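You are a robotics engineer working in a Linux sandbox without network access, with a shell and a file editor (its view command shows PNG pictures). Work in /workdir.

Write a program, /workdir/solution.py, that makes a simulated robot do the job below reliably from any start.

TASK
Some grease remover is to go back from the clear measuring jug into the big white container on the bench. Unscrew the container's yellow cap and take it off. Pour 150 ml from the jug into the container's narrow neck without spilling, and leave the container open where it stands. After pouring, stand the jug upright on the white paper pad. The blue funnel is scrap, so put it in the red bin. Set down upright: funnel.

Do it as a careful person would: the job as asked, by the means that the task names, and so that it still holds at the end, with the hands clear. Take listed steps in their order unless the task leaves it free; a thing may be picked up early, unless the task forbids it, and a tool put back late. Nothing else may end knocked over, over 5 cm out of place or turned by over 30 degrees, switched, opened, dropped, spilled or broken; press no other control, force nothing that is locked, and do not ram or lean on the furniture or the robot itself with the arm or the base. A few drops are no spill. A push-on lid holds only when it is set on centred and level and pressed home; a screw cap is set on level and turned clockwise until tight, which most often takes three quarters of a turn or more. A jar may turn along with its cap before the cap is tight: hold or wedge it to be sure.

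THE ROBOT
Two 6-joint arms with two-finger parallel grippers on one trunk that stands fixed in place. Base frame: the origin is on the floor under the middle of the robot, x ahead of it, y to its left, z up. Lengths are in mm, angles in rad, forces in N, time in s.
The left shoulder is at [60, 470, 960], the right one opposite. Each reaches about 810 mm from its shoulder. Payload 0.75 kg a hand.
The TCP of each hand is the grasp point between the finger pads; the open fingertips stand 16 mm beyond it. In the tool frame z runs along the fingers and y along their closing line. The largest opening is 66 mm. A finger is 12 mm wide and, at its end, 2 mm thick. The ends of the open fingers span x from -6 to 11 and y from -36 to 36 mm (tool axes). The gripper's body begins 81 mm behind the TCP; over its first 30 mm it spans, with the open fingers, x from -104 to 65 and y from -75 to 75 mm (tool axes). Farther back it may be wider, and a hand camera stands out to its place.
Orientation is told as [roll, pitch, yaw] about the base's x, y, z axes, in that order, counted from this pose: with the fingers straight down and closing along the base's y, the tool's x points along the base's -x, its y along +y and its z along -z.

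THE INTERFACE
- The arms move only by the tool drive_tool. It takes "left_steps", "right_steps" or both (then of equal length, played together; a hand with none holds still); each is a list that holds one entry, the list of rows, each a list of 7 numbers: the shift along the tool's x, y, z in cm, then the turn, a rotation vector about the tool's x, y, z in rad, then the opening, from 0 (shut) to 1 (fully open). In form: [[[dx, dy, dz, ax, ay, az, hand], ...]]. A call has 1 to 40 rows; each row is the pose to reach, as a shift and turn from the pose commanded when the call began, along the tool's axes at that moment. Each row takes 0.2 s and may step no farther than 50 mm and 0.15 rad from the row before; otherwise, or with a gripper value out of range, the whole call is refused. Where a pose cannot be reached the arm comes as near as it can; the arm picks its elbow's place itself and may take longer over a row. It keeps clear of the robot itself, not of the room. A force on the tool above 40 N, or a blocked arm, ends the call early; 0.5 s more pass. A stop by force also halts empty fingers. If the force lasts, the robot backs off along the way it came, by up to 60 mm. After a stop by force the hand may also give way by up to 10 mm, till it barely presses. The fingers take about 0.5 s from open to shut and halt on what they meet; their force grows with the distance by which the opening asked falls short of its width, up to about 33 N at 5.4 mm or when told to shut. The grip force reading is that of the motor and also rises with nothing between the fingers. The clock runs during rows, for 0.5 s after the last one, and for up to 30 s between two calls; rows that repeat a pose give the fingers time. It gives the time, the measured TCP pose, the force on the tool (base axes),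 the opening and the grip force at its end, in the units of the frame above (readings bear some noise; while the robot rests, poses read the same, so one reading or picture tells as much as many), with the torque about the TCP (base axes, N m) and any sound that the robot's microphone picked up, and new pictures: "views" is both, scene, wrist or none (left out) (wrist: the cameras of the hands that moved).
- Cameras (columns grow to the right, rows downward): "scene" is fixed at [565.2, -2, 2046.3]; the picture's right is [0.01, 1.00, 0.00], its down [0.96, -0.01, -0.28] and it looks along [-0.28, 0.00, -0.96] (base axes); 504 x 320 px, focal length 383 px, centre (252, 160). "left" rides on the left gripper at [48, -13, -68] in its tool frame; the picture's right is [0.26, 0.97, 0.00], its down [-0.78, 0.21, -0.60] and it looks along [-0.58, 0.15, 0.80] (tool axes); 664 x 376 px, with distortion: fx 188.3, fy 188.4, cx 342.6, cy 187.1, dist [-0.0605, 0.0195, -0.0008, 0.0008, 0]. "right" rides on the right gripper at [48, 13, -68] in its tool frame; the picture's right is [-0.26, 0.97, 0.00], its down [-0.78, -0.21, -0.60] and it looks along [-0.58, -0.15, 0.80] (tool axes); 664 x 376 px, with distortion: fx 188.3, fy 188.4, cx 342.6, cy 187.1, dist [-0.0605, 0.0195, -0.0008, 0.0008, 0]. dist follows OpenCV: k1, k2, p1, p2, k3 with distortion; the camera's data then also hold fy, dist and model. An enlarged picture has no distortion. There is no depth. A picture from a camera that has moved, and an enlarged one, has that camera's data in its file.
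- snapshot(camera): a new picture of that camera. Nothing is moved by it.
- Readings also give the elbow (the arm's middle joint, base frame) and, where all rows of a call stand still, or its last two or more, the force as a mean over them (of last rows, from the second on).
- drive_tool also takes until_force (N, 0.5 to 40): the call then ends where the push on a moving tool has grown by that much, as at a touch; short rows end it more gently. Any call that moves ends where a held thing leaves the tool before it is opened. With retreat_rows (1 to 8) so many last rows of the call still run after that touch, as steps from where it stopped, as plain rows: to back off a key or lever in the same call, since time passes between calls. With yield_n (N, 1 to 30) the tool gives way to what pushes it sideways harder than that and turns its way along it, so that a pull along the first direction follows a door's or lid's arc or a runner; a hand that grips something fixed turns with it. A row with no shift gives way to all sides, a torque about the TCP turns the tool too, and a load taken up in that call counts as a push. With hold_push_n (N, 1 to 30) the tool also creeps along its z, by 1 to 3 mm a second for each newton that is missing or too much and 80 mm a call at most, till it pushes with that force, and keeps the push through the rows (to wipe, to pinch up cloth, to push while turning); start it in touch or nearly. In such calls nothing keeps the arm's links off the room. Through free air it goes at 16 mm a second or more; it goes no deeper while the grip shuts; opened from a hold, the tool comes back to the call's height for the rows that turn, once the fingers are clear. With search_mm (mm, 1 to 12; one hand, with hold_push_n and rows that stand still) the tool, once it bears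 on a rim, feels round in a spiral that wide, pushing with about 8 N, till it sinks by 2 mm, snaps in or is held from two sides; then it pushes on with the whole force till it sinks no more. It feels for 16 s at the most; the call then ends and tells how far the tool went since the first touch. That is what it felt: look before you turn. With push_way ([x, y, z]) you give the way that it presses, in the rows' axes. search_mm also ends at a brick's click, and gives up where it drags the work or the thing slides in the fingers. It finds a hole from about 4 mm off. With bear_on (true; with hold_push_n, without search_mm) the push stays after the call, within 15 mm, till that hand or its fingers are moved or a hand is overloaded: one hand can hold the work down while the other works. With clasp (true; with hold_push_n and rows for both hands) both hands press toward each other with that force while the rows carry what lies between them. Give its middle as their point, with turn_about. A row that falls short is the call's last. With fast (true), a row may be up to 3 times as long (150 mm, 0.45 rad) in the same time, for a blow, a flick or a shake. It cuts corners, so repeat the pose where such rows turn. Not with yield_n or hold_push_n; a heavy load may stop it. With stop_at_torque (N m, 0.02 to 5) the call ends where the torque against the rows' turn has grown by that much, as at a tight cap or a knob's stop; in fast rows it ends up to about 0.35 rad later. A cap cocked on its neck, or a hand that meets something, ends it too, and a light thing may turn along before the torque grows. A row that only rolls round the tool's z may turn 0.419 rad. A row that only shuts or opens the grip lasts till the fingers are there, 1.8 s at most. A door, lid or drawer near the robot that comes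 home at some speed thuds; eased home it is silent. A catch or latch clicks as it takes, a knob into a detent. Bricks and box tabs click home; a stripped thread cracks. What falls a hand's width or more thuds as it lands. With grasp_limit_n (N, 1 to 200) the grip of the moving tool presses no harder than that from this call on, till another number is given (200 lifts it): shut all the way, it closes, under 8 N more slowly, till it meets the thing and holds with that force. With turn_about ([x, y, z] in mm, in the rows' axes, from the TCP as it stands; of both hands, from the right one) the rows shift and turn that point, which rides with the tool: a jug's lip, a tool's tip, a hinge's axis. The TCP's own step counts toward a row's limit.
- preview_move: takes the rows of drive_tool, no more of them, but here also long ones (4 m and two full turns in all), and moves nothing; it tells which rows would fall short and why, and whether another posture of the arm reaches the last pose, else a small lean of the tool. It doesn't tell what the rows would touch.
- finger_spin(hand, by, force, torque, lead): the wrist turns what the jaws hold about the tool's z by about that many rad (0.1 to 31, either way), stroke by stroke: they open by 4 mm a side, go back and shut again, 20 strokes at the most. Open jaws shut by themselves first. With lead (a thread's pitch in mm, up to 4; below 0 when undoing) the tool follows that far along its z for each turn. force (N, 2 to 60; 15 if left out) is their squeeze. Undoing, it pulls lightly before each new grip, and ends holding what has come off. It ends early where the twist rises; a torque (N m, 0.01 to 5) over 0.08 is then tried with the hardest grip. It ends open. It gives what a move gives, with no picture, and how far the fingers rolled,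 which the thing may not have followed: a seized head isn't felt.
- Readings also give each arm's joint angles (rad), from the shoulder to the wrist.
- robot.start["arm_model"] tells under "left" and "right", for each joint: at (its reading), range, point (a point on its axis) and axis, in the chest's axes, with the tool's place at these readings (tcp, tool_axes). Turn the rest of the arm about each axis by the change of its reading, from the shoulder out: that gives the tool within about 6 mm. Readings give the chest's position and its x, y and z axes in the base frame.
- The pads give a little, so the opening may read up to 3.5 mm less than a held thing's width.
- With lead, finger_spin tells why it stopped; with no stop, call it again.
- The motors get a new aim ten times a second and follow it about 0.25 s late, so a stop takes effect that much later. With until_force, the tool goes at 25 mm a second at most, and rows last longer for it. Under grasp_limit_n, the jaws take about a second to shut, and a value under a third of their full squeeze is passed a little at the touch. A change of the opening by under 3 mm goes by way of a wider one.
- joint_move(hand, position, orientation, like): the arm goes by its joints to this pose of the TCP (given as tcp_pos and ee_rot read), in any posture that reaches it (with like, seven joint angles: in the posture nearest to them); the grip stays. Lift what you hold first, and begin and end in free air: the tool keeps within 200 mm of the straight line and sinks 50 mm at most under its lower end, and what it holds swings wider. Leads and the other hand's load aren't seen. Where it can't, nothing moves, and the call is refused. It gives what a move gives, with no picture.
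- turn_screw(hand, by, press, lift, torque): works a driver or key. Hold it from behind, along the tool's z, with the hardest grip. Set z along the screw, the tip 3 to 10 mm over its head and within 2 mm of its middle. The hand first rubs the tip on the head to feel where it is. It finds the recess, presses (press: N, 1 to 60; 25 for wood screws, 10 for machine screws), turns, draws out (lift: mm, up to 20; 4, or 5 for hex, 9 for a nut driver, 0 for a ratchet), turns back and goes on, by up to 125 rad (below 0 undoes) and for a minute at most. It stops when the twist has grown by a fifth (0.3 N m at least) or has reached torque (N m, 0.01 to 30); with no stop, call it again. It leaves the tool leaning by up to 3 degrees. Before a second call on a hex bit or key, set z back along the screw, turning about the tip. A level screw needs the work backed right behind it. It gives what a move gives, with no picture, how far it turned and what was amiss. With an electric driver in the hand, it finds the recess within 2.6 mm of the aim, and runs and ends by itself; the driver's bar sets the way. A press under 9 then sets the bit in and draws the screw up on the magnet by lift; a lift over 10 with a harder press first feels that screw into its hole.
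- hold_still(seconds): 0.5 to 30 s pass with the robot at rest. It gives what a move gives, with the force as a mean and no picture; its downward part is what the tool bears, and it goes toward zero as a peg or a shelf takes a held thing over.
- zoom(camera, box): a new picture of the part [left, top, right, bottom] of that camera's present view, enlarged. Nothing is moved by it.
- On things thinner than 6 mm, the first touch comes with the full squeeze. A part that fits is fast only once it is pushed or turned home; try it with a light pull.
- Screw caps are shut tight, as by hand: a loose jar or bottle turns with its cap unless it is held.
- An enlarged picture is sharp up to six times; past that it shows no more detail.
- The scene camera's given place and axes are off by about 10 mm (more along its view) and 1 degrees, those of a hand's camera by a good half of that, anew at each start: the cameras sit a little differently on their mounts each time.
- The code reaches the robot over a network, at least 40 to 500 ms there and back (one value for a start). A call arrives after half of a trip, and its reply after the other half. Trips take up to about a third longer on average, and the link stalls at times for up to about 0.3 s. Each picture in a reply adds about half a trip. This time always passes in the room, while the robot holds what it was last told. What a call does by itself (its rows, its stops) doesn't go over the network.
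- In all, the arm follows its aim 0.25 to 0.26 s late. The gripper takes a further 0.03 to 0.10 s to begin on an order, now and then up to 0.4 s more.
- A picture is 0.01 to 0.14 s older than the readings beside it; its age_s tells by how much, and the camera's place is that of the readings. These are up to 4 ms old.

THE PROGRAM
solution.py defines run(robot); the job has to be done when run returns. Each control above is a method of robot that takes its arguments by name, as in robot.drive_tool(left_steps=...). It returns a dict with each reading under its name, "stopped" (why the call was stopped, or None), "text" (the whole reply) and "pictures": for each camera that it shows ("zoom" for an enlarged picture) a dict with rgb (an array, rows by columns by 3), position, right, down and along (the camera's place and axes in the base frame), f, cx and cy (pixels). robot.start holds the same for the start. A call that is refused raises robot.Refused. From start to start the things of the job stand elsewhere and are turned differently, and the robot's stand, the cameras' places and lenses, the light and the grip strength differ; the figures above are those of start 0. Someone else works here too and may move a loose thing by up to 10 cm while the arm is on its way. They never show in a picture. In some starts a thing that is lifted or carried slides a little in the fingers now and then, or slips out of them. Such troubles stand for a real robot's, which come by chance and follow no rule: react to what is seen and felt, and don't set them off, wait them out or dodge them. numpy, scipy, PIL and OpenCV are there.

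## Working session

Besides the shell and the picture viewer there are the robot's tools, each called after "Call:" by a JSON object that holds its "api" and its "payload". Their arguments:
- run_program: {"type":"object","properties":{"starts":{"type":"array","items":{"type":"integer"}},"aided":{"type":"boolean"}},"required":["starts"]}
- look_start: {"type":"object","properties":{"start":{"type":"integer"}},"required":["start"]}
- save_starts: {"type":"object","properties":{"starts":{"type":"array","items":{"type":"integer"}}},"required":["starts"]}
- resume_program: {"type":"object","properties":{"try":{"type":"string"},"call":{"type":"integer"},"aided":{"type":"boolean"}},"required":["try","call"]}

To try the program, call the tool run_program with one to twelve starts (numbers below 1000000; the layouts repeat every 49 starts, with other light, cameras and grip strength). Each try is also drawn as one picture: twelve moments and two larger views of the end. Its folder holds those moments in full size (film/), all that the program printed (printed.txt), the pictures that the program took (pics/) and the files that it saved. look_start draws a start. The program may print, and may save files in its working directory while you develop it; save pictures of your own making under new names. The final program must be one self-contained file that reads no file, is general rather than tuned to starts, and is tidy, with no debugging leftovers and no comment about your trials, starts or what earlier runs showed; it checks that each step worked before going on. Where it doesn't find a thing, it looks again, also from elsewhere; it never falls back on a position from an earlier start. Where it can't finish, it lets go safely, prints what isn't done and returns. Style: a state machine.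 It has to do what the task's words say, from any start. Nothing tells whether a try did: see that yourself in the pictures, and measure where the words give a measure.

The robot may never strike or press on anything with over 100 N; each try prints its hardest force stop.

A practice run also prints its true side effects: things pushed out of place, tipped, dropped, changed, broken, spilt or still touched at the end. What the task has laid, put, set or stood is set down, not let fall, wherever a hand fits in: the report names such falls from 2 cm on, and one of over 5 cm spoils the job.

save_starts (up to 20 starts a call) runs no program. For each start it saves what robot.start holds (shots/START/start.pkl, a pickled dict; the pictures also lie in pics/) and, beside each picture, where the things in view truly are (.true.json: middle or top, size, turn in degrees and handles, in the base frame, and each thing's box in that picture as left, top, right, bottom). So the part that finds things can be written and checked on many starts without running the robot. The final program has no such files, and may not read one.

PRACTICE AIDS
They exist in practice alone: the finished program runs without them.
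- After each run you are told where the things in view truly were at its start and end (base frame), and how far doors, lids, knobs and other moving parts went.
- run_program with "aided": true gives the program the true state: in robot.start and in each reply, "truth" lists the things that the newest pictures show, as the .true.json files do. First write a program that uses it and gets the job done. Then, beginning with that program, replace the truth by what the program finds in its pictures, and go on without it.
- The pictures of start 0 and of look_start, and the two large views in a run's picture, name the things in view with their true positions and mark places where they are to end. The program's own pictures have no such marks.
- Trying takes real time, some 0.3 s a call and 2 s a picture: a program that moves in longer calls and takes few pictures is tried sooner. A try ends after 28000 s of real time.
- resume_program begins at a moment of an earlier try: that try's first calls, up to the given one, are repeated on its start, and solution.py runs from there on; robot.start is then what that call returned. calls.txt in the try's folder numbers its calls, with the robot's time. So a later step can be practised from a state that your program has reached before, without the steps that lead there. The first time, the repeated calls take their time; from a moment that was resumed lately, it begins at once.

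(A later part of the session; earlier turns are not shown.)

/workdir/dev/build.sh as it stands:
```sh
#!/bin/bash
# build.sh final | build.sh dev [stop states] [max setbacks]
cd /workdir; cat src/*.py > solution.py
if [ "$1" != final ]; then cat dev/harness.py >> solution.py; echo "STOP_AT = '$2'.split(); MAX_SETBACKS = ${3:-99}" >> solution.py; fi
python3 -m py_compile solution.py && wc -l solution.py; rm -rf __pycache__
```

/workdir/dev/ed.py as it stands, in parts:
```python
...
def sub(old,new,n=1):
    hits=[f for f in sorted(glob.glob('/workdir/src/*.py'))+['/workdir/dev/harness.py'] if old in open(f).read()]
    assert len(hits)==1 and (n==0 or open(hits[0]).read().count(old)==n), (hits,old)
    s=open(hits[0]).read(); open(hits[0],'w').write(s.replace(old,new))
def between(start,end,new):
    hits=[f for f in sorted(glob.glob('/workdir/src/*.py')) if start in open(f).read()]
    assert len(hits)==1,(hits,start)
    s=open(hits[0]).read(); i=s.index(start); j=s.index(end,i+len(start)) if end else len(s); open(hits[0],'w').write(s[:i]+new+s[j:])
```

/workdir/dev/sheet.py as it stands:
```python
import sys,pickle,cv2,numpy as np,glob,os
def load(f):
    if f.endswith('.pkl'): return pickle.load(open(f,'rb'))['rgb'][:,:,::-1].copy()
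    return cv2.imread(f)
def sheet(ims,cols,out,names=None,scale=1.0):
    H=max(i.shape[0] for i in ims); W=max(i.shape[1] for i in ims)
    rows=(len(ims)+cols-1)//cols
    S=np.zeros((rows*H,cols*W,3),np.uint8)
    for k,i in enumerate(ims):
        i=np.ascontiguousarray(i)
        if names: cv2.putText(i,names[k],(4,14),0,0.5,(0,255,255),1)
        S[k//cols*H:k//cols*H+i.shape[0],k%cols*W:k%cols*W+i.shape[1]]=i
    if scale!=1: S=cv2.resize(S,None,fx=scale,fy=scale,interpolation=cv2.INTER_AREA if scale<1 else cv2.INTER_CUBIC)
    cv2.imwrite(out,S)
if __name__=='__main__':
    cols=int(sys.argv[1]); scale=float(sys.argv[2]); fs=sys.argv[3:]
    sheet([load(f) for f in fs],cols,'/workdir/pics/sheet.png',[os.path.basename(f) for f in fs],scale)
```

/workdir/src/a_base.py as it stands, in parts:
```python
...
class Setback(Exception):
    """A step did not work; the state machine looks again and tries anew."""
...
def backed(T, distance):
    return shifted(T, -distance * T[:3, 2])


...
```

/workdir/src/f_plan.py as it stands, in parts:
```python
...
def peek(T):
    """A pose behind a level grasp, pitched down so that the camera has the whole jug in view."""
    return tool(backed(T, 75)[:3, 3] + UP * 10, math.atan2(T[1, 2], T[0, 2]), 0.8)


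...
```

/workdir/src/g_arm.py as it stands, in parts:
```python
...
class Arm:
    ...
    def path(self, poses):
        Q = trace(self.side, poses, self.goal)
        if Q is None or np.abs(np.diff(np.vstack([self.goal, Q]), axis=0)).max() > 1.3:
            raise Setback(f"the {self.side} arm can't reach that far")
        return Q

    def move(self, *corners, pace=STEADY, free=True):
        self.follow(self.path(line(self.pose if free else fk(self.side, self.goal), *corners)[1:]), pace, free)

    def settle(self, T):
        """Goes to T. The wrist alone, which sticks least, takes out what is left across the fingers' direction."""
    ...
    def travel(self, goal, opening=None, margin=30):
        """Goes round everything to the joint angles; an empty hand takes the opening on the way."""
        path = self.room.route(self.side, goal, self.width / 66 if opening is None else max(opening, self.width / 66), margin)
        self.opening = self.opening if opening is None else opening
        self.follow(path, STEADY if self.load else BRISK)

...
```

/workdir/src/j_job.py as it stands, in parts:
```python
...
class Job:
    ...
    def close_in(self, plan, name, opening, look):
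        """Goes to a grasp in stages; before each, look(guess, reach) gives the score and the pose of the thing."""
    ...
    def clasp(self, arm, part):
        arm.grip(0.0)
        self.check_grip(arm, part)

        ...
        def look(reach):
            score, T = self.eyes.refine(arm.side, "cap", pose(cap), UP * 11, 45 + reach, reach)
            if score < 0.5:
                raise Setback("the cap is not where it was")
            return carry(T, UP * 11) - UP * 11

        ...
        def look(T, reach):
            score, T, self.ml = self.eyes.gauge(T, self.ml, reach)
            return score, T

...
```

```bash
cd /workdir; cat src/j_job.py
```

```text
# ---------------------------------------------------------------- the state machine

TASKS = {"open": "the cap is not off the container", "pour": f"{AMOUNT:.0f} ml are not poured",
         "stand": "the jug is not on the pad", "scrap": "the funnel is not upright in the bin"}
WIDTHS = {"container": (17, 29), "cap": (41, 51), "jug": (5, 14), "bow": (16, 25), "funnel": (4, 16)}
OVERVIEWS = [("right", (330, -330, 1250), (450, -250, BENCH)), ("left", (330, 330, 1250), (450, 200, BENCH))]
UNSCREWED, THREAD_RISE = 5.1, 0.6
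SHORTFALL = 8.0
ATTEMPTS = 5


class Job:
    """Each state is a method that does one step, checks it and names the next state."""

    def __init__(self, robot):
        self.room = Room()
        self.link = Link(robot, self.room)
        self.arms = {side: Arm(self.link, side) for side in OTHER}
        self.eyes = Eyes(self.link)
        self.done, self.failures, self.task = set(), dict.fromkeys(TASKS, 0), "open"
        self.holder = self.turner = None
        self.origins = {}
        self.ml, self.poured, self.full = 350.0, 0.0, None

    # ------------------------------------------------------------ shared steps

    def need(self, *names):
        for name in names:
            if name not in self.room.poses():
                raise Setback(f"the {name} was not found")

    def park(self, side):
        """Opens an empty hand, draws it back from whatever it is at and parks the arm."""
        arm = self.arms[side]
        if arm.load or np.abs(arm.q - PARK).max() < 0.1:
            return
        if arm.opening == 0:
            arm.grip(min(1.0, (arm.width + 24) / 66))
        if self.room.gaps(side, arm.q[None], arm.opening).min() < 12:
            ways = (trace(side, line(arm.pose, shifted(backed(arm.pose, back), UP * up)), arm.q)
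                    for back, up in ((65, 0), (55, 25), (35, 45), (0, 50)))
            ways = [Q for Q in ways if Q is not None and np.abs(np.diff(Q, axis=0)).max() < 1]
            if ways:
                arm.follow(max(ways, key=lambda Q: np.minimum(self.room.gaps(side, Q, arm.opening).min(1), 10).mean()), STEADY)
        arm.travel(PARK)

    def seek(self, name, *shapes):
        """Looks for a thing from above, then with the hands' cameras. Gives the shape in which it shows."""
        known = self.room.things.get(name)
        for camera, eye, target in [("scene", None, None)] + OVERVIEWS:
            if camera != "scene":
                if self.arms[camera].load:
                    continue
                self.arms[camera].travel(ik(camera, gaze(camera, np.array(eye, float), np.array(target), 0))[0])
            found = next(((shape, T) for shape in shapes for T in [self.eyes.find(camera, shape, known)] if T is not None), None)
            if camera != "scene":
                self.park(camera)
            if found:
                self.room.things[name] = found[1]
                return found[0]
        self.room.things.pop(name, None)
        return None

    def close_in(self, plan, name, opening, look):
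        """Goes to a grasp in stages; before each, look(guess, reach) gives the score and the pose of the thing."""
        arm, T = self.arms[plan.side], self.room.things[name]
        arm.travel(plan.path[0], opening, 30 if self.eyes.findings else 50)
        for reach, distance in ((18.0, 45), (6.0, 0)):
            score, T = look(T, reach)
            if score < 0.35:
                raise Setback(f"the {name} is not where it was")
            if distance:
                arm.move(backed(T @ plan.grip, 75))
            arm.settle(backed(T @ plan.grip, distance))
        return T

    def clasp(self, arm, part):
        arm.grip(0.0)
        self.check_grip(arm, part)

    def check_grip(self, arm, part):
        if not WIDTHS[part][0] < arm.width < WIDTHS[part][1]:
            raise Setback(f"the {arm.side} hand does not have the {part}")

    def pick_up(self, arm, name, grip, tilt, lifted):
        self.origins[name] = arm.pose
        del self.room.things[name]
        arm.load = Load(name, grip, tilt)
        arm.move(lifted, pace=GENTLE, free=False)
        self.check_grip(arm, name)

    def let_go(self, arm, opening):
        name, at = arm.load.name, self.room.poses()[arm.load.name]
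        self.room.things[name], arm.load = pose([*at[:2, 3], BENCH], rotz(yaw_of(at))), None
        arm.grip(opening)

    def offset_over(self, arm):
        """How far the load in the hand is from where it is thought to be, seen from above along with its place."""
        name = arm.load.name
        under = STANDS_ON[name]
        score, T = self.eyes.examine("scene", under, self.room.things[under], yaws=(0,))
        if score < LOOKS[under].good or apart(T, self.room.things[under]) > 12:
            raise Setback(f"the {under} is not where it was")
        score, T = self.eyes.examine("scene", name, self.room.poses()[name], yaws=(0,))
        by = T[:3, 3] - self.room.poses()[name][:3, 3]
        return by * (score > 0.8 * LOOKS[name].good and np.linalg.norm(by) < 35)

    # ------------------------------------------------------------ states

    def survey(self):
        """Parks the empty hands, finds all things anew and sees what is done."""
        for side in OTHER:
            self.park(side)
        self.eyes.look_over()
        held = {load.name for load in self.room.loads.values() if load}
        shapes = ("container", "open container")[::-1 if self.turner else 1]
        self.done = {"open"} if self.seek("container", *shapes) == "open container" and "cap" not in held else set()
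        for name in ("jug", "pad", "funnel", "bin") + ("cap",) * ("open" in self.done):
            if name not in held:
                self.seek(name, name)
        if self.poured > AMOUNT - SHORTFALL:
            self.done.add("pour")
        for task, name, half_sizes in (("stand", "jug", (32, 16)), ("scrap", "funnel", (30, 75))):
            if {name, STANDS_ON[name]} <= set(self.room.things):
                at = carry(inverse(self.room.things[STANDS_ON[name]]), self.room.things[name][:3, 3])
                self.done |= {task} if np.all(np.abs(at[:2]) < half_sizes) else set()
        return "choose"

    def choose(self):
        """The next state, by what the hands hold and by what is still to do."""
        open_tasks = [task for task in TASKS if task not in self.done and self.failures[task] < ATTEMPTS]
        if "open" not in self.done:
            open_tasks = [task for task in open_tasks if task not in ("pour", "stand")]
        held = next((load.name for load in self.room.loads.values() if load), None)
        self.task = next(iter(open_tasks), None)
        if held:
            return {("cap", "open"): "lay_cap", ("jug", "pour"): "pour", ("jug", "stand"): "stand_jug",
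                    ("funnel", "scrap"): "bin_funnel"}.get((held, self.task), "put_back")
        return {"open": "hold_container", "pour": "take_jug", "stand": "take_jug", "scrap": "take_funnel", None: "end"}[self.task]

    def hold_container(self):
        self.need("container")
        plan = plan_opening(self.room)
        self.holder, self.turner = self.arms[plan.side], self.arms[OTHER[plan.side]]
        C = self.close_in(plan, "container", BAR_OPENING,
                          lambda T, reach: self.eyes.refine(plan.side, "container's end", T, np.array([50.0, 0, 215]), 100, reach))
        self.clasp(self.holder, "container")
        self.eyes.align("cap", pose([*carry(C, UP * CAP_SEAT)[:2], BENCH + CAP_SEAT]))
        return "unscrew_cap"

    def unscrew_cap(self):
        """Turns the cap stroke by stroke. The arm's readings are off by another amount at each end of a stroke: the drift."""
        arm = self.turner
        plan = best(strokes(self.room, arm.side), "turn the cap")
        R = (self.room.things["container"] @ plan.grip)[:3, :3]
        cap = carry(self.room.things["container"], UP * CAP_SEAT)
        arm.travel(plan.path[0], 1.0)

        def look(reach):
            score, T = self.eyes.refine(arm.side, "cap", pose(cap), UP * 11, 45 + reach, reach)
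            if score < 0.5:
                raise Setback("the cap is not where it was")
            return carry(T, UP * 11) - UP * 11

        cap = look(14.0)
        arm.settle(backed(pose(cap + UP * CAP_GRIP, R), 40))
        self.eyes.align("cap", pose([*cap[:2], BENCH + CAP_SEAT]))
        drift = np.zeros(3)
        for turned in np.arange(plan.extra, 3 * UNSCREWED, plan.extra):
            cap = look(6.0)
            grasp = pose(cap + UP * CAP_GRIP, R)
            arm.settle(grasp)
            self.clasp(arm, "cap")
            self.check_grip(self.holder, "container")
            arc = stroke_poses(grasp, cap, plan.extra)
            arc = [shifted(T, t * (drift + UP * THREAD_RISE * plan.extra)) for T, t in zip(arc, np.linspace(0, 1, len(arc)))]
            arm.follow(arm.path(arc), (20, 0.08), free=False)
            self.check_grip(arm, "cap")
            if turned >= UNSCREWED and self.lift_cap(arm, arc[-1]):
                arm.load = Load("cap", shifted(grasp, -cap), 1.2)
                return "release_container"
            arm.grip(1.0)
            at_end = look(6.0) if turned == plan.extra else None
            arm.follow(arm.path(arc[::-1]), free=False)
            if at_end is not None:
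                drift = at_end - look(6.0)
        raise Setback("the cap does not come off")

    def lift_cap(self, arm, T):
        """Pulls lightly; a cap that is free comes along."""
        before = arm.pose[2, 3]
        arm.move(shifted(T, UP * 22), pace=GENTLE, free=False)
        if arm.pose[2, 3] - before < 11:
            arm.move(T, pace=GENTLE, free=False)
            return False
        arm.move(shifted(backed(T, 15), UP * 38), pace=GENTLE)
        self.check_grip(arm, "cap")
        return True

    def release_container(self):
        self.park(self.holder.side)
        return "lay_cap"

    def lay_cap(self):
        arm = self.turner
        plan = best(cap_places(self.room, arm.side, self.eyes.bare), "lay the cap down")
        arm.travel(plan.path[0])
        self.check_grip(arm, "cap")
        arm.lower(fk(arm.side, plan.path[-1]))
        self.let_go(arm, 1.0)
        return "survey"

    def take_jug(self):
        self.need("container", "jug", "pad")
        grasps = ranked(handle_grasps(self.room))
        plans = ranked(jug_jobs(self.room, self.ml)) if self.task == "pour" else grasps
        if not plans or (grasps[0].cost > 6 and ranked(jug_turns(self.room))):
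            return "swivel_jug"
        arm = self.arms["right"]

        def look(T, reach):
            score, T, self.ml = self.eyes.gauge(T, self.ml, reach)
            return score, T

        J = self.close_in(plans[0], "jug", HANDLE_OPENING, look)
        self.clasp(arm, "jug")
        grip = sagged(plans[0].grip)
        self.pick_up(arm, "jug", grip, JUG_CARRY_TILT, shifted(J @ grip, UP * 60))
        return "choose"

    def swivel_jug(self):
        """Turns the standing jug by its handle till the handle is easy to take."""
        plan, arm = best(jug_turns(self.room), "take the jug"), self.arms["right"]
        J = self.close_in(plan, "jug", BOW_OPENING,
                          lambda T, reach: self.eyes.refine("right", "jug", T, np.array([35.0, 0, 125]), 90, reach))
        self.clasp(arm, "bow")
        arm.follow(arm.path(stroke_poses(fk("right", arm.goal), carry(J, UP * 131), plan.extra)), STEADY, free=False)
        self.room.things["jug"] = self.room.things["jug"] @ pose([0, 0, 0], rotz(plan.extra))
        self.failures[self.task] += 0.5
        return "survey"

    def pour(self):
        self.need("container")
        arm = self.arms["right"]
        plan = best(pours(self.room, arm.load, arm.q, self.ml), "pour")
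        azimuth, lookout = plan.extra
        self.arms["left"].travel(lookout)
        pour = Pour(self.eyes, arm, azimuth, self.ml)
        arm.travel(plan.path[0])
        self.check_grip(arm, "jug")
        pour.see_neck()
        self.ml = pour.measure()
        self.full = self.full or self.ml
        for _ in range(3):
            if self.full - self.ml > AMOUNT - SHORTFALL:
                break
            try:
                pour.approach()
                pour.run_down_to(self.full - AMOUNT - 4)
            finally:
                self.ml = pour.ml
                pour.withdraw()
            self.ml = pour.measure()
        self.poured = self.full - self.ml
        arm.load = arm.load._replace(grip=pour.grip)
        if self.poured < AMOUNT - SHORTFALL:
            raise Setback("too little has been poured")
        self.done.add("pour")
        self.park("left")
        return "choose"

    def stand_jug(self):
        self.need("pad")
        arm = self.arms["right"]
        plan = best(jug_places(self.room, arm.load, arm.q), "stand the jug on the pad")
        arm.travel(plan.path[0])
        self.check_grip(arm, "jug")
        T = fk("right", plan.path[-1])
        arm.settle(shifted(T, UP * 50))
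        arm.lower(shifted(T, -self.offset_over(arm)))
        self.let_go(arm, HANDLE_OPENING)
        arm.move(backed(arm.pose, 45))
        self.ml = self.eyes.gauge(shifted(self.room.things["jug"], UP * PAD_TOP), self.ml)[2]
        self.failures["stand"] += 1
        return "survey"

    def take_funnel(self):
        self.need("funnel", "bin")
        plan, arm = best(funnel_jobs(self.room), "take the funnel"), self.arms["left"]
        F = self.close_in(plan, "funnel", SPOUT_OPENING, lambda T, reach: self.eyes.refine("left", "funnel", T, UP * 45, 90, reach))
        self.clasp(arm, "funnel")
        self.pick_up(arm, "funnel", plan.grip, 0.8, shifted(F @ plan.grip, UP * 40))
        return "choose"

    def bin_funnel(self):
        self.need("bin")
        arm = self.arms["left"]
        plan = best(funnel_places(self.room, arm.load, arm.q), "put the funnel in the bin")
        arm.travel(plan.path[0])
        self.check_grip(arm, "funnel")
        poses = [self.room.things["bin"] @ T for T in plan.extra]
        arm.settle(poses[0])
        poses = [shifted(T, by) for by in [-self.offset_over(arm)] for T in poses]
        arm.settle(poses[0])
        for T in poses[1:-2]:
            arm.move(T, pace=GENTLE)
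        arm.lower(poses[-1])
        self.let_go(arm, 0.4)
        arm.move(shifted(backed(arm.pose, 30), UP * 20))
        self.failures["scrap"] += 1
        return "survey"

    def put_back(self):
        """Sets a load down where it was taken from."""
        arm = next(arm for arm in self.arms.values() if arm.load)
        T = self.origins[arm.load.name]
        arm.travel(trace(arm.side, [shifted(T, UP * 60)], arm.q)[0])
        arm.lower(T)
        self.let_go(arm, min(1.0, (arm.width + 24) / 66))
        return "survey"

    def recover(self, trouble):
        """Counts a setback and forgets a load that has left the hand."""
        print(f"Setback: {trouble}")
        if self.task:
            self.failures[self.task] += 1
        for arm in self.arms.values():
            if arm.load and arm.width < WIDTHS[arm.load.name][0]:
                self.let_go(arm, 0.5)
        return "survey"

    def report(self):
        for task, complaint in TASKS.items():
            if task not in self.done:
                print(f"Not done: {complaint}")
        print(f"Poured {self.poured:.0f} ml")


def run(robot):
    job = Job(robot)
    state = "survey"
    for _ in range(150):
        try:
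            state = getattr(job, state)()
        except Setback as trouble:
            state = job.recover(trouble)
        if state == "end":
            break
    job.report()
```

```bash
cd /workdir; cat dev/harness.py dev/lib.py dev/ed.py dev/lg.sh dev/sh.sh
```

```text
# ================================================================ development harness
import pickle as _pk, os as _os, glob as _gl, time as _tm, sys as _sys, traceback as _tb
np.set_printoptions(suppress=True, linewidth=200, precision=2)
_LOG = open("log.txt", "w", buffering=1); _J = [None]; _N = [0]; _CALLS = [0]; _LAST = [None]
def _log(*a):
    t = _J[0].link.readings["clock"] if _J[0] else 0
    print("%6.1f #%d" % (t, _CALLS[0]), *a, file=_LOG)
def _d(T): return "(%.0f %.0f %.0f y%.0f t%.1f)" % (*T[:3, 3], math.degrees(yaw_of(T)), math.degrees(tilt_of(T)))
def _wrap(cls, name, after):
    f = getattr(cls, name)
    def g(self, *a, **k):
        r = f(self, *a, **k); after(self, r, *a, **k); return r
    setattr(cls, name, g)
def _truth(*names):
    ts = _J[0].link.readings.get("truth") or []
    return " ".join("%s=%s y%s t%s" % (t["name"].split()[-1], t.get("centre", t.get("top")), t.get("yaw"), t.get("tilt")) for t in ts if t["name"].split()[-1] in names)
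_TN = {"open container": "container", "container's end": "container", "cap": "lid"}
_take = Link.take
def _tk(self, reply):
    if reply is not self.robot.start: _CALLS[0] += 1
    if reply.get("stopped"): _log("STOP", reply["stopped"])
    for k in reply:
        if "sound" in k and reply[k]: _log("SOUND", reply[k])
    return _take(self, reply)
Link.take = _tk
_view = Eyes.view
def _vw(self, camera, picture):
    v = _view(self, camera, picture)
    if picture is not self.lenses[camera]:
        v.raw = dict(picture=picture, T=pose(v.p, v.R), gains=self.gains[camera], camera=camera, truth=self.link.readings.get("truth"),
                     joints=dict(self.room.joints), widths={s: self.link.readings[s + "_width"] for s in OTHER})
        _LAST[0] = v
    return v
Eyes.view = _vw
_fit = fit; _BEST = {}
def fit(view, model, x0, spread, reaches, start=None, covers=()):
    r = _fit(view, model, x0, spread, reaches, start, covers)
    if reaches[-1] == 2 and r[0] >= getattr(view, "top", (-1,))[0]: view.top = (r[0], model, r[1], covers)
    return r
def _keep(tag, **more):
    v = _LAST[0]
    if v is None or not hasattr(v, "top"): return ""
    score, (points, curves, _), x, covers = v.top; im = v.raw["picture"]["rgb"][:, :, ::-1].copy(); uv = v.project(points(x))
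    for o in covers: cv2.polylines(im, [np.clip(o, -3000, 3000).astype(np.int32)], True, (0, 128, 255), 1)
    for (n, k, sg, *cov), col in zip(curves(uv, 2), [(0,255,0),(0,255,255),(255,0,255),(255,255,0),(0,0,255),(255,128,0),(255,255,255),(0,128,255)] * 2):
        if not len(sg): continue
        seg, t, _ = probes(uv, sg, 6); c = uv[seg[:, 0]] * (1 - t) + uv[seg[:, 1]] * t
        for o in cov: c = c[~within(c, o)]
        for p in c:
            if np.abs(p).max() < 3000: cv2.circle(im, tuple(((p - .5) * 16).astype(int)), 14, col, -1, cv2.LINE_AA, 4)
    if v.R[2, 1] > 0.2 and v.raw["camera"] != "scene": im = cv2.rotate(im, cv2.ROTATE_180)
    name = "v%03d_%s" % (_CALLS[0], tag.replace(" ", "").replace("'", "")); cv2.imwrite(name + ".jpg", im, [1, 88])
    raw = dict(v.raw, covers=covers, **more); raw["picture"] = dict(raw["picture"], rgb=cv2.imencode(".png", raw["picture"]["rgb"])[1])
    _pk.dump(raw, open(name + ".pk", "wb")); return name
_wrap(Eyes, "examine", lambda s, r, cam, name, guess, yaws=None: _log("examine", cam, name, _d(guess), "->", "%.2f" % r[0], _d(r[1]), _keep(name, guess=guess), _truth(_TN.get(name, name))))
_wrap(Eyes, "refine", lambda s, r, side, name, guess, pivot, *a: _log("refine", side, name, "%.2f" % r[0], "d", carry(r[1], pivot) - carry(guess, pivot), _d(r[1]), _keep("r" + name, guess=guess), _truth(_TN.get(name, name))))
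_wrap(Eyes, "gauge", lambda s, r, guess, *a: _log("gauge %.2f ml %.1f" % (r[0], r[2]), "d", carry(r[1], JUG_MIDDLE) - carry(guess, JUG_MIDDLE), _d(r[1]), _keep("gauge", guess=guess), _truth("jug")))
_wrap(Eyes, "align", lambda s, r, *a: _log("align", s.offset))
def _al(s, tag):
    G = fk(s.side, s.goal); _log(tag, s.side, s.pose[:3, 3].round(0), "err", (s.pose[:3, 3] - G[:3, 3]).round(1), "%.1fdeg" % math.degrees(np.linalg.norm(rotvec(s.pose[:3, :3] @ G[:3, :3].T))),
        "w %.1f" % s.width, "F", s.link.readings[s.side + "_ft_force"], "bend %.2f" % (s.q[2] - CRANK))
_wrap(Arm, "follow", lambda s, r, *a, **k: _al(s, "  mv"))
_wrap(Arm, "grip", lambda s, r, *a, **k: _al(s, "  grip"))
def _neck(f):
    def g(s):
        try: f(s)
        finally: _log("neck %.2f" % _LAST[0].top[0], s.frame is not None and (carry(s.frame, s.mouth) - s.mouth, np.degrees(s.frame[:2, 2])), _keep("neck", mouth=s.mouth, frame=s.frame), _truth("container"))
    return g
Pour.see_neck = _neck(Pour.see_neck)
def _jug(f):
    def g(s, *a):
        r = -1; guess = s.frame @ s.jug
        try: r = f(s, *a); return r
        finally: _log("JUG %.2f ml %.1f (%.1f) tilt %.2f head %.0f roll %.1f lip" % (_LAST[0].top[0], r, s.ml, math.degrees(tilt_of(s.jug)), s.ml - brim_volume(tilt_of(s.jug)), math.degrees(s.jug[2, 1])),
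                      ((carry(s.jug, JUG_LIP) - s.mouth) @ rotz(s.azimuth)).round(1), _keep("jug", guess=guess, frame=s.frame, ml=s.ml), _truth("jug"))
    return g
Pour.see_jug = _jug(Pour.see_jug)
_best = best
def best(plans, what):
    p = _best(plans, what); _log("plan", what, p.side, "%.1f" % p.cost); return p

def run(robot):
    key = "%.1f_%s" % (robot.start["clock"], robot.start["right_tcp_pos"])
    state, job = "survey", None
    if robot.start["clock"] > 0:
        for f in sorted(_gl.glob("/workdir/runs/*/state_*.pkl"), reverse=True):
            with open(f, "rb") as h:
                t, p = _pk.load(h).split("_")
                if abs(float(t) - robot.start["clock"]) < 0.35 and np.abs(np.array(eval(p)) - robot.start["right_tcp_pos"]).max() < 3:
                    state, _CALLS[0], job = _load(h, robot); _J[0] = job; job.link.take(robot.start); _log("RESUMED", f); break
        assert job, "no saved state for " + key
    job = _J[0] = job or Job(robot); t0 = _tm.time(); setbacks = 0
    for _ in range(150):
        _log("STATE", state, "cpu %.0f real %.0f" % (_tm.process_time(), _tm.time() - t0))
        _save(job, state)
        if state == "end" or state in STOP_AT: break
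        try:
            state = getattr(job, state)()
        except Setback as trouble:
            _log("SETBACK", trouble); print("#%d %s:" % (_CALLS[0], state), end=" "); setbacks += 1
            if setbacks > MAX_SETBACKS: print(trouble); break
            state = job.recover(trouble)
    job.report(); print("ml", job.full, job.ml, "real %.0f" % (_tm.time() - t0))
class _P(_pk.Pickler):
    def persistent_id(self, o):
        if o is _J[0].link.robot: return "robot"
        if isinstance(o, type) and o.__name__ in globals() and globals()[o.__name__] is o and o.__module__ == Job.__module__: return o.__name__
def _save(job, state):
    r = job.link.readings
    with open("state_%03d_%s.pkl" % (_CALLS[0], state), "wb") as h:
        _pk.dump("%.1f_%s" % (r["clock"], r["right_tcp_pos"]), h); r.pop("pictures", None); _P(h, 2).dump((state, _CALLS[0], job))
def _load(h, robot):
    class U(_pk.Unpickler):
        def persistent_load(self, i): return robot if i == "robot" else globals()[i]
    return U(h).load()
import glob,sys,os,json,pickle,time
for _f in sorted(glob.glob('/workdir/src/*.py')): exec(compile(open(_f).read(),_f,'exec'))
sys.path.insert(0,'/workdir/dev')
from sheet import sheet
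np.set_printoptions(suppress=True,linewidth=200)
L=json.load(open('/workdir/dev/layouts.json'))
def P(f): return pickle.load(open(f if f.startswith('/') else '/workdir/runs/'+f,'rb'))
def true_room(s):
    r=Room()
    for n,(x,y,a) in L[str(s)].items():
        a=math.radians(a); r.things[n]=pose(np.array([x,y,800.])-heading(a)*{'jug':14,'funnel':10}.get(n,0),rotz(a))
    return r
D=lambda a: int(round(math.degrees(a)))
def azdip(T): return D(math.atan2(T[1,2],T[0,2])),D(-math.asin(T[2,2]))
def PK(pat):
    f=sorted(glob.glob('/workdir/runs/'+pat))[0]; d=pickle.load(open(f,'rb')); d['picture']['rgb']=cv2.imdecode(d['picture']['rgb'],1); d['file']=f
    return View(d['picture'],d['T'],d['gains']),d
def overlay(v,d,model,x,covers=()):
    points,curves,_=model; im=d['picture']['rgb'][:,:,::-1].copy(); uv=v.project(points(x))
    for (n,k,sg,*cov),col in zip(curves(uv,2),[(0,255,0),(0,255,255),(255,0,255),(255,255,0),(0,0,255),(255,128,0),(255,255,255),(0,128,255)]*2):
        if not len(sg): continue
        seg,t,_=probes(uv,sg,6); c=uv[seg[:,0]]*(1-t)+uv[seg[:,1]]*t
        for o in list(cov)+list(covers): c=c[~within(c,o)]
        for p in c:
            if np.abs(p).max()<3000: cv2.circle(im,tuple(((p-.5)*16).astype(int)),14,col,-1,cv2.LINE_AA,4)
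    return cv2.rotate(im,cv2.ROTATE_180) if v.R[2,1]>.2 and d['camera']!='scene' else im
def state(pat):
    f=sorted(glob.glob('/workdir/runs/'+pat))[0]
    class U(pickle.Unpickler):
        def persistent_load(s,i): return None if i=='robot' else globals()[i]
    h=open(f,'rb'); pickle.load(h); return U(h).load()[2]
def picture(pat):
    f=sorted(glob.glob('/workdir/runs/'+pat+'.json'))[-1]; d=json.load(open(f)); d['rgb']=cv2.imread(f[:-4]+'png')[:,:,::-1].copy(); return d
def _dd(T): return "(%.0f %.0f %.0f y%.0f t%.1f)" % (*T[:3, 3], math.degrees(yaw_of(T)), math.degrees(tilt_of(T)))
import glob
def sub(old,new,n=1):
    hits=[f for f in sorted(glob.glob('/workdir/src/*.py'))+['/workdir/dev/harness.py'] if old in open(f).read()]
    assert len(hits)==1 and (n==0 or open(hits[0]).read().count(old)==n), (hits,old)
    s=open(hits[0]).read(); open(hits[0],'w').write(s.replace(old,new))
def between(start,end,new):
    hits=[f for f in sorted(glob.glob('/workdir/src/*.py')) if start in open(f).read()]
    assert len(hits)==1,(hits,start)
    s=open(hits[0]).read(); i=s.index(start); j=s.index(end,i+len(start)) if end else len(s); open(hits[0],'w').write(s[:i]+new+s[j:])
#!/bin/bash
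# lg.sh RUN from_call [to_call] [grep -v pattern]
r=$(ls -d /workdir/runs/$1* | head -1)
awk -v a=${2:-0} -v b=${3:-9999} '{n=substr($2,2)+0; if(n>=a&&n<=b) print}' $r/log.txt | grep -v -E "${4:-^$}" | sed -E 's/ +/ /g; s/\[ /[/g; s/v[0-9]{3}_[a-z]+ //; s/\.0\b//g' | cut -c1-170
#!/bin/bash
# sh.sh RUN cols scale patterns...
r=$(ls -d /workdir/runs/$1* | head -1); c=$2; s=$3; shift 3; fs=""
for p in "$@"; do fs="$fs $(ls $r/$p)"; done
python3 /workdir/dev/sheet.py $c $s $fs
```

```bash
cd /workdir; dev/lg.sh 025 78; ls runs/025_start2; dev/sh.sh 025 2 0.9 'v*gauge.jpg'
```

```text
 152.8 #88 RESUMED /workdir/runs/023_start2/state_088_take_jug.pkl
 152.8 #88 STATE take_jug cpu 0 real 0
 160.9 #90 mv right [252. -333. 927.] err [-0.8 0.3 1.4] 1.2deg w 33 F [-4, -10.6, -0.6] bend 2.53
 160.9 #91 gauge 0.48 ml 298.3 d [-7.86 13.79 6.68] (316 -220 807 y-92 t2.3) jug=[309, -240, 872] y-90 t0
 167 #92 mv right [241. -318. 917.] err [1.6 -0.8 0.1] 0.2deg w 33 F [1.6, -8.3, 6.6] bend 2.61
 168.4 #93 mv right [269. -318. 908.] err [0.7 0.4 -0.7] 0.2deg w 33 F [-2.9, -4.2, 7.1] bend 2.61
 168.4 #94 gauge 0.19 ml 382.7 d [-2.86 -2.55 4.33] (292 -217 814 y-97 t17.1) jug=[309, -240, 872] y-90 t0
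 168.4 #94 SETBACK the jug is not where it was
calls.txt
film
film.png
log.txt
pics
printed.txt
solution.py
state_088_take_jug.pkl
v091_gauge.jpg
v091_gauge.pk
v094_gauge.jpg
v094_gauge.pk
```

View /workdir/pics/sheet.png

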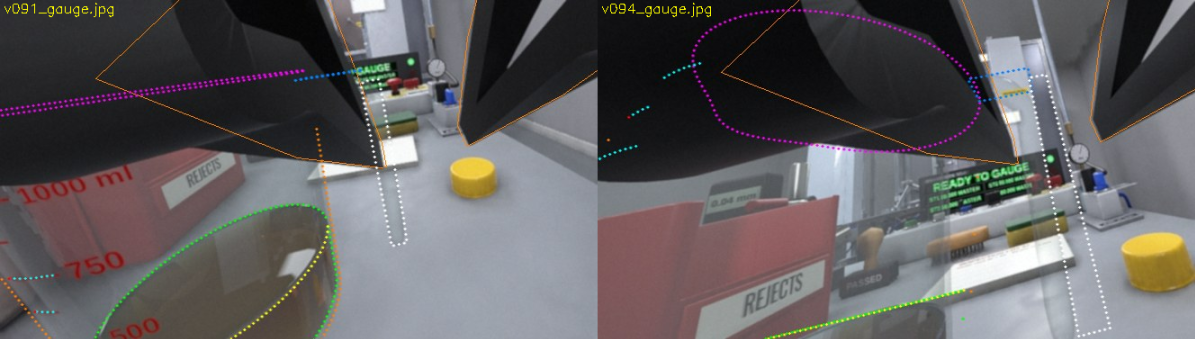

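```bash
cd /workdir; cat > /tmp/e.py <<'EOF'
exec(open('/workdir/dev/ed.py').read())
between('    def close_in(self','    def clasp(','''    def close_in(self, plan, name, opening, look, vantage=None):
        """Goes to a grasp in stages; before each, look(guess, reach) gives the score and the pose of the thing."""
        def seen(guess, reach):
            score, T = look(guess, reach)
            if score < 0.35:
                raise Setback(f"the {name} is not where it was")
            return T

        arm = self.arms[plan.side]
        arm.travel(plan.path[0], opening, 30 if self.eyes.findings else 50)
        T = seen(self.room.things[name], 18.0)
        if vantage:
            arm.move(vantage(T @ plan.grip))
        else:
            arm.move(backed(T @ plan.grip, 75))
            arm.settle(backed(T @ plan.grip, 45))
        T = seen(T, 6.0)
        if vantage:
            arm.settle(backed(T @ plan.grip, 45))
        arm.settle(T @ plan.grip)
        return T

''')
sub('''HANDLE_OPENING, look)''','''HANDLE_OPENING, look, peek)''')
sub('''        arm.move(backed(arm.pose, 45))
        self.ml = self.eyes.gauge''','''        arm.move(backed(arm.pose, 60), peek(arm.pose))
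        self.ml = self.eyes.gauge''')
EOF
python3 /tmp/e.py; dev/build.sh dev "take_funnel" 0
```

```text
1881 solution.py
```

Call:
{"api": "resume_program", "payload": {"try": "023_start2", "call": 80, "aided": true}}

```text
start 2: the program ran to its end; ended at 296 s after 93 calls; force stops 0; side effects: none; picture: runs/026_start2/film.png
truly, at the start (base frame, mm): grease remover container middle [309.0, 50.0, 941.0], turned 90.0 degrees; measuring jug middle [309.0, -240.0, 872.0], turned -90.0 degrees; inspection pad middle [522.0, -287.0, 804.0], turned -95.0 degrees; funnel middle [337.0, 340.0, 862.0], turned 154.0 degrees; reject bin top [464.0, 10.0, 804.0], turned 0.0 degrees; steel ring middle [607.0, 490.0, 893.0], turned -20.0 degrees; air valve middle [592.0, -450.0, 860.0], turned to 0.0 degrees (shut 0.0, open 90.0); lid middle [309.0, 50.0, 1075.0], turned 90.0 degrees
truly, at the end (base frame, mm): grease remover container middle [320.0, 49.0, 941.0], turned 95.0 degrees; measuring jug middle [533.0, -317.0, 881.0], turned -87.0 degrees; inspection pad middle [522.0, -287.0, 804.0], turned -95.0 degrees; funnel middle [337.0, 340.0, 862.0], turned 154.0 degrees; reject bin top [464.0, 10.0, 804.0], turned 0.0 degrees; air valve middle [592.0, -450.0, 860.0], turned to 0.0 degrees (shut 0.0, open 90.0); sponge middle [634.0, -335.0, 816.0]; lid middle [393.0, -405.0, 811.0], turned 48.0 degrees; nail brush middle [659.0, -210.0, 817.0], turned -88.0 degrees; emergency stop button middle [775.0, -360.0, 889.0], slid to 0.0 (shut 0.0, open 8.0); belt speed dial middle [775.0, -265.0, 870.0], turned to 60.0 degrees (shut 0.0, open 120.0); reset button middle [775.0, -205.0, 864.0], slid to -0.0 (shut 0.0, open 4.0);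 main switch middle [848.0, -415.0, 869.0], turned to 90.0 degrees (shut 0.0, open 90.0); rubber stamp middle [629.0, -95.0, 839.0], turned -90.0 degrees; return chain switch middle [853.0, -265.0, 870.0], turned to 0.0 degrees (shut 0.0, open 60.0); mastering button middle [775.0, -150.0, 864.0], slid to -0.0 (shut 0.0, open 4.0)
truly, parts that move: air valve turns from 0 (shut) to 90 (open) degrees: 0 at the start, 0 to 0 on the way, 0 at the end; tool drawer slides from 0 (shut) to 360 (open) mm: 0 at the start, 0 to 0 on the way, 0 at the end; emergency stop button slides from 0 (shut) to 8 (open) mm: 0 at the start, 0 to 0 on the way, 0 at the end; belt speed dial turns from 0 (shut) to 120 (open) degrees: 60 at the start, 60 to 60 on the way, 60 at the end; reset button slides from 0 (shut) to 4 (open) mm: -0 at the start, -0 to -0 on the way, -0 at the end; height gauge lever turns from 0 (shut) to 60 (open) degrees: -0 at the start, -0 to -0 on the way, -0 at the end; gauge platen slides from 0 (shut) to 55 (open) mm: -0 at the start, -0 to -0 on the way, -0 at the end; gauge start button slides from 0 (shut) to 4 (open) mm: -0 at the start, -0 to -0 on the way, -0 at the end
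#181 stand_jug: the right arm can't reach that far
Not done: the jug is not on the pad
Not done: the funnel is not upright in the bin
Poured 152 ml
ml 306.88059870849605 154.46666941210535 real 1091
```

```bash
cd /workdir; dev/lg.sh 026 88 999 | cut -c1-150
```

```text
 152.8 #88 RESUMED /workdir/runs/025_start2/state_088_take_jug.pkl
 152.8 #88 STATE take_jug cpu 0 real 0
 161 #90 mv right [252. -333. 927.] err [-0.8 0.3 1.6] 1.0deg w 33 F [-3.8, -9.9, 0] bend 2.53
 161 #91 gauge 0.52 ml 301.3 d [-7.45 13.78 6.51] (316 -220 807 y-92 t2.5) jug=[309, -240, 872] y-90 t0
 164.1 #92 mv right [241. -317. 927.] err [0.7 0.8 0. ] 0.2deg w 33 F [-1, -9.6, -1.3] bend 2.48
 164.1 #93 gauge 0.42 ml 334.1 d [-0.7 0.8 -1.46] (319 -220 805 y-93 t4.5) jug=[309, -240, 872] y-90 t0
 169.1 #94 mv right [267. -317. 907.] err [1.1 0.1 0.4] 0.4deg w 33 F [1.7, 1.9, 7.7] bend 2.60
 170.7 #95 mv right [309. -318. 895.] err [-0.7 0.5 -0.8] 0.5deg w 33 F [-4.2, -6.8, 6.9] bend 2.57
 172 #96 grip right [310. -318. 895.] err [0.4 0.9 -1.2] 1.3deg w 8.2 F [-4.1, -5.7, 9.7] bend 2.57
 174.6 #97 mv right [310. -320. 953.] err [-0.2 -1.5 -3.1] 2.0deg w 8.2 F [-1.7, -0.7, -18.4] bend 2.56
 174.6 #97 STATE choose cpu 4 real 36
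 174.6 #97 STATE pour cpu 4 real 36
 174.6 #97 plan pour right 2.8
 180.5 #98 mv left [458. 211. 1134.] err [-2.9 -4.7 -11.9] 2.5deg w 44.6 F [-17.8, 2.8, -5.6] bend 1.05
 180.5 #100 neck 0.97 (array([-15.9 , 14.35, 5.66]), array([-1.47, 1.44])) container=[320, 49, 941] y95 t0
 189.5 #102 mv right [525. -63. 1134.] err [-2.6 6.2 -15.4] 1.9deg w 8.2 F [-16.8, -9.1, -5.9] bend 1.23
 189.5 #103 neck 0.98 (array([-14.64, 14.13, 6.42]), array([-1.47, 1.44])) container=[320, 49, 941] y95 t0
 189.5 #104 JUG 0.75 ml 306.9 (334.1) tilt 23.44 head -603 roll -3.2 lip [-65.8 3.1 47.8] jug=[467, -41, 1085] y-28 t23
 193 #105 mv right [518. -46. 1153.] err [-0.9 1.2 0.5] 0.2deg w 8.2 F [-16.5, -9.7, -7] bend 1.19
 193 #106 JUG 0.73 ml 308 (306.9) tilt 25.11 head -607 roll -0.9 lip [-53.7 1.3 61.6] jug=[461, -26, 1102] y-26 t24
 194.5 #107 mv right [518. -45. 1151.] err [-0.1 0.3 0.2] 0.3deg w 8.2 F [2.8, 2.1, 2.3] bend 1.20
 194.5 #108 JUG 0.75 ml 306.7 (308) tilt 24.10 head -620 roll 0.5 lip [-53.3 -1.1 63.9] jug=[461, -24, 1103] y-27 t23
 194.5 #109 JUG 0.73 ml 307 (306.7) tilt 24.14 head -621 roll 0.3 lip [-53.6 -0.9 63.3] jug=[462, -24, 1103] y-27 t23
 196.8 #110 mv right [507. -37. 1152.] err [4.4 -0.1 -11. ] 1.3deg w 8.2 F [17.7, 11.9, -4.1] bend 1.22
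 196.8 #111 JUG 0.70 ml 306.5 (306.9) tilt 30.12 head -536 roll -0.8 lip [-42.9 -3.2 44.2] jug=[456, -20, 1095] y-26 t30
 199.3 #112 mv right [483. -26. 1180.] err [-1.8 0.6 0.7] 0.3deg w 8.2 F [19.1, 13.2, -1.7] bend 1.22
 199.3 #113 JUG 0.75 ml 304.2 (306.9) tilt 39.33 head -387 roll -0.9 lip [-24.4 -0.2 44.4] jug=[440, -14, 1113] y-25 t39
 202.1 #114 mv right [464. -18. 1191.] err [0.4 -1.5 -3. ] 0.7deg w 8.2 F [16.7, 13.2, -1.9] bend 1.25
 202.1 #115 JUG 0.65 ml 304 (306.9) tilt 47.01 head -238 roll -0.7 lip [-14.5 0.5 34.7] jug=[429, -10, 1118] y-25 t47
 206.2 #116 mv right [440. -4. 1204.] err [-1.5 1.2 -1.4] 0.3deg w 8.2 F [12.3, 16.9, -0.9] bend 1.25
 206.2 #117 JUG 0.71 ml 298.6 (306.9) tilt 54.95 head -53 roll -0.6 lip [-1.6 -0.1 26.3] jug=[416, -2, 1125] y-24 t55
 206.2 #118 neck 0.88 (array([-14.64, 13.8 , 5.64]), array([-1.47, 1.44])) container=[320, 49, 941] y95 t0
 206.2 #119 JUG 0.71 ml 298.9 (306.9) tilt 55.22 head -47 roll -0.7 lip [-1.8 -0.1 26.6] jug=[416, -2, 1125] y-24 t55
 208.1 #120 mv right [439. -2. 1208.] err [-2. 1.2 1.5] 0.4deg w 8.2 F [11.8, 19.3, 1.7] bend 1.26
 208.1 #121 JUG 0.62 ml 308.1 (306.9) tilt 55.41 head -43 roll 0.3 lip [0.7 -2.7 30.6] jug=[415, 1, 1130] y-26 t55
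 209.6 #122 mv right [440. -5. 1203.] err [-0.3 -0.4 -3.6] 1.0deg w 8.2 F [9.1, 10.7, -5.1] bend 1.26
 209.6 #123 JUG 0.70 ml 298.9 (306.9) tilt 55.61 head -38 roll -1.2 lip [-2.6 -0.3 25.7] jug=[416, -3, 1125] y-24 t55
 210.7 #124 mv right [441. -5. 1208.] err [0.5 -0.9 2.1] 0.5deg w 8.2 F [8.3, 12.1, -2.7] bend 1.26
 210.7 #125 JUG 0.65 ml 300.6 (306.9) tilt 55.65 head -37 roll -0.1 lip [-4. -3.7 29.6] jug=[418, -2, 1129] y-27 t55
 211.9 #126 mv right [439. -4. 1207.] err [-0.7 0.7 0.3] 0.9deg w 8.2 F [6.6, 9.2, -7.2] bend 1.26
 211.9 #127 JUG 0.68 ml 300.1 (306.9) tilt 56.29 head -23 roll -0.5 lip [-2.8 -1.2 27.7] jug=[416, -2, 1128] y-25 t56
 213.2 #128 mv right [441. -6. 1205.] err [1.1 -1.3 -1.3] 0.6deg w 8.2 F [5.9, 5.1, -8.6] bend 1.26
 213.2 #129 JUG 0.70 ml 297.2 (306.9) tilt 55.06 head -51 roll -0.5 lip [-2.9 -2.4 29.2] jug=[417, -3, 1127] y-26 t55
 214.9 #130 mv right [439. -4. 1210.] err [-0.1 -0.3 2.7] 0.6deg w 8.2 F [4, 2.1, -10.1] bend 1.26
 214.9 #131 JUG 0.64 ml 301.3 (306.9) tilt 56.39 head -21 roll 0.7 lip [-2.2 -2.6 30.3] jug=[417, -1, 1131] y-26 t57
 216.4 #132 mv right [438. -2. 1212.] err [0.7 -0.6 0.5] 0.9deg w 8.2 F [4.9, 4.7, -6.7] bend 1.26
 216.4 #133 JUG 0.68 ml 298.4 (306) tilt 58.16 head 17 roll 0.8 lip [-3.9 -1.4 28.2] jug=[418, -1, 1132] y-25 t58
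 218.5 #134 mv right [435. -0. 1217.] err [1. -1.1 0.6] 1.0deg w 8.2 F [8.6, 13, -0.7] bend 1.26
 218.5 #135 JUG 0.68 ml 290.3 (303.7) tilt 60.43 head 61 roll 1.8 lip [-5.7 -2.3 28.6] jug=[419, 0, 1137] y-26 t60
 221.6 #136 mv right [433. 1. 1220.] err [2.3 -2.5 0.6] 1.3deg w 8.2 F [6.3, 9.1, -3.2] bend 1.26
 221.6 #137 JUG 0.66 ml 263.5 (290.3) tilt 62.14 head 81 roll 2 lip [-6.7 -1.6 27.6] jug=[419, 1, 1139] y-26 t62
 225.6 #138 mv right [432. 2. 1223.] err [2.8 -2.9 0.1] 1.5deg w 7.9 F [1.2, 4.7, -7.7] bend 1.26
 225.6 #139 JUG 0.66 ml 230.2 (263.5) tilt 63.75 head 83 roll 2.3 lip [-7.8 -1.3 28.4] jug=[419, 1, 1141] y-26 t63
 231 #140 mv right [428. 4. 1227.] err [1.3 -1.7 0.6] 1.2deg w 7.9 F [0.8, 4.7, -5.2] bend 1.26
 231 #141 JUG 0.68 ml 197.2 (230.2) tilt 65.21 head 75 roll 3 lip [-7.3 -1.1 29.4] jug=[418, 3, 1146] y-26 t65
 235.5 #142 mv right [423. 7. 1230.] err [1.6 -1.6 -0.5] 1.1deg w 7.9 F [-1, 1.8, -3.6] bend 1.26
 235.5 #143 JUG 0.70 ml 174.6 (197.2) tilt 67.20 head 74 roll 2.9 lip [-6. 1.7 28.5] jug=[416, 5, 1148] y-25 t67
 238.4 #144 mv right [421. 8. 1233.] err [0.2 -0.8 0. ] 0.9deg w 7.9 F [3.3, 6, -3.5] bend 1.26
 238.4 #145 JUG 0.73 ml 165.3 (174.6) tilt 68.12 head 65 roll 3.3 lip [-5.8 1.6 29.7] jug=[415, 7, 1151] y-26 t68
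 239.9 #146 mv right [421. 9. 1234.] err [0.1 -0.1 -0.3] 0.8deg w 7.9 F [3.9, 6.8, -5.2] bend 1.26
 239.9 #147 JUG 0.73 ml 158.3 (165.3) tilt 68.27 head 57 roll 3.7 lip [-5.4 1.2 30.8] jug=[415, 7, 1152] y-26 t68
 241.1 #148 mv right [421. 8. 1233.] err [0.9 -0.7 -1.1] 0.8deg w 7.9 F [4.3, 6.3, -4.7] bend 1.26
 241.1 #149 JUG 0.74 ml 155.2 (158.3) tilt 68.37 head 52 roll 3.4 lip [-5.8 1.9 30.1] jug=[415, 6, 1152] y-26 t68
 245.8 #150 mv right [427. 3. 1229.] err [-0. -0.7 0.9] 1.2deg w 7.9 F [2.8, 4.9, -4.2] bend 1.26
 246.9 #151 grip right [427. 3. 1230.] err [-0.3 -1.1 2.1] 1.3deg w 7.9 F [2.8, 5, -4.5] bend 1.26
 262.6 #154 mv right [528. -57. 1163.] err [5.7 -4. 0.6] 0.6deg w 7.6 F [-15.3, -8.1, -5.3] bend 1.18
 262.6 #155 JUG 0.79 ml 158.1 (155.2) tilt 23.85 head -776 roll 2.3 lip [-65.7 0.8 75.1] jug=[472, -33, 1113] y-29 t23
 265.7 #156 mv right [517. -42. 1149.] err [-2.8 3.1 -1.1] 0.3deg w 7.6 F [-15.8, -11.1, -7.3] bend 1.18
 265.7 #157 JUG 0.69 ml 154.7 (158.1) tilt 24.28 head -767 roll -0.6 lip [-50.6 -0.8 61.3] jug=[459, -23, 1100] y-26 t24
 267.1 #158 mv right [521. -47. 1152.] err [2.4 -1.9 1.7] 0.3deg w 7.6 F [2, 1.4, 3] bend 1.18
 267.1 #159 JUG 0.73 ml 155 (154.7) tilt 23.91 head -776 roll 0.5 lip [-55.6 0.4 64.7] jug=[464, -27, 1103] y-26 t23
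 267.1 #160 JUG 0.77 ml 153.9 (155) tilt 24.24 head -771 roll 0.3 lip [-56. 0.5 63.9] jug=[464, -27, 1103] y-26 t23
 273.6 #161 mv left [245. 627. 1154.] err [-2.8 -1. -0.8] 0.8deg w 44.6 F [7.3, 4.7, 10.9] bend 1.52
 273.6 #161 STATE choose cpu 16 real 1051
 273.6 #161 STATE stand_jug cpu 16 real 1051
 273.6 #161 plan stand the jug on the pad right 0
 280.1 #162 mv right [557. -386. 981.] err [-1.5 -5.2 1.7] 0.9deg w 7.6 F [3.2, 1.2, 4.7] bend 2.02
 281 #163 mv right [557. -380. 960.] err [-1.4 0.5 0.6] 0.4deg w 7.6 F [3.3, 0.6, 5.1] bend 2.03
 281 #164 examine scene pad (539 -301 800 y86 t0) -> 1.00 (539 -300 800 y85 t0) pad=[522, -287, 804] y-95 t0
 281 #165 examine scene jug (537 -300 860 y-90 t0.3) -> 0.45 (558 -296 860 y-93 t0.3) jug=[551, -309, 938] y-88 t1
 283.3 #166 mv right [539. -383. 945.] err [1.2 1.5 -4.5] 0.5deg w 7.6 F [12.2, 3.5, -6.6] bend 2.11
 284.2 #167 mv right [539. -386. 945.] err [1. -0.8 5.4] 0.9deg w 7.6 F [2.6, 0.9, 4.9] bend 2.12
 285 #168 mv right [538. -386. 940.] err [-0.1 -1. 4.6] 0.7deg w 7.6 F [3.1, 1, 4.9] bend 2.12
 285.8 #169 mv right [538. -386. 937.] err [0.4 -0.8 5.6] 0.8deg w 7.6 F [2.8, 1.3, 5.5] bend 2.12
 286.6 #170 mv right [538. -386. 932.] err [0.1 -1.1 4.8] 0.7deg w 7.6 F [3.3, 1.4, 5] bend 2.13
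 287.4 #171 mv right [538. -386. 929.] err [-0.1 -1. 5.1] 0.8deg w 7.6 F [1.9, 1.9, 3.9] bend 2.13
 288.1 #172 mv right [538. -386. 924.] err [0.1 -1.1 4.3] 0.7deg w 7.6 F [3.1, -0.7, 5.6] bend 2.13
 288.9 #173 mv right [537. -386. 920.] err [-0.3 -1.4 4.3] 0.7deg w 7.6 F [2.7, 0.9, 5] bend 2.13
 289.7 #174 mv right [538. -386. 916.] err [-0.1 -1.4 4.5] 0.8deg w 7.6 F [3.2, 0.8, 4.2] bend 2.13
 290.5 #175 mv right [538. -386. 912.] err [-0.1 -1.3 4.4] 0.8deg w 7.6 F [3.3, 1.2, 4.8] bend 2.13
 291.3 #176 mv right [537. -386. 908.] err [-0.4 -1.6 4.6] 0.7deg w 7.6 F [3.4, 1.9, 4.7] bend 2.13
 292.1 #177 mv right [537. -386. 905.] err [-0.4 -1.6 5.5] 0.8deg w 7.6 F [2.8, 0.7, 5.7] bend 2.13
 292.8 #178 mv right [538. -387. 904.] err [0.1 -2.7 8.7] 1.5deg w 7.6 F [-4, -1.1, 7.8] bend 2.13
 293.6 #179 mv right [538. -388. 902.] err [0.4 -3.3 10.7] 2.0deg w 7.6 F [-6.9, -2.2, 9.7] bend 2.13
 294.4 #180 mv right [540. -390. 901.] err [2.2 -4.8 13.2] 2.5deg w 7.3 F [-9.4, -2.4, 12.6] bend 2.13
 295.8 #181 grip right [539. -387. 895.] err [1.3 -2.5 7.9] 1.8deg w 33.3 F [-4.9, -1.7, 6.5] bend 2.13
 295.8 #181 SETBACK the right arm can't reach that far
```

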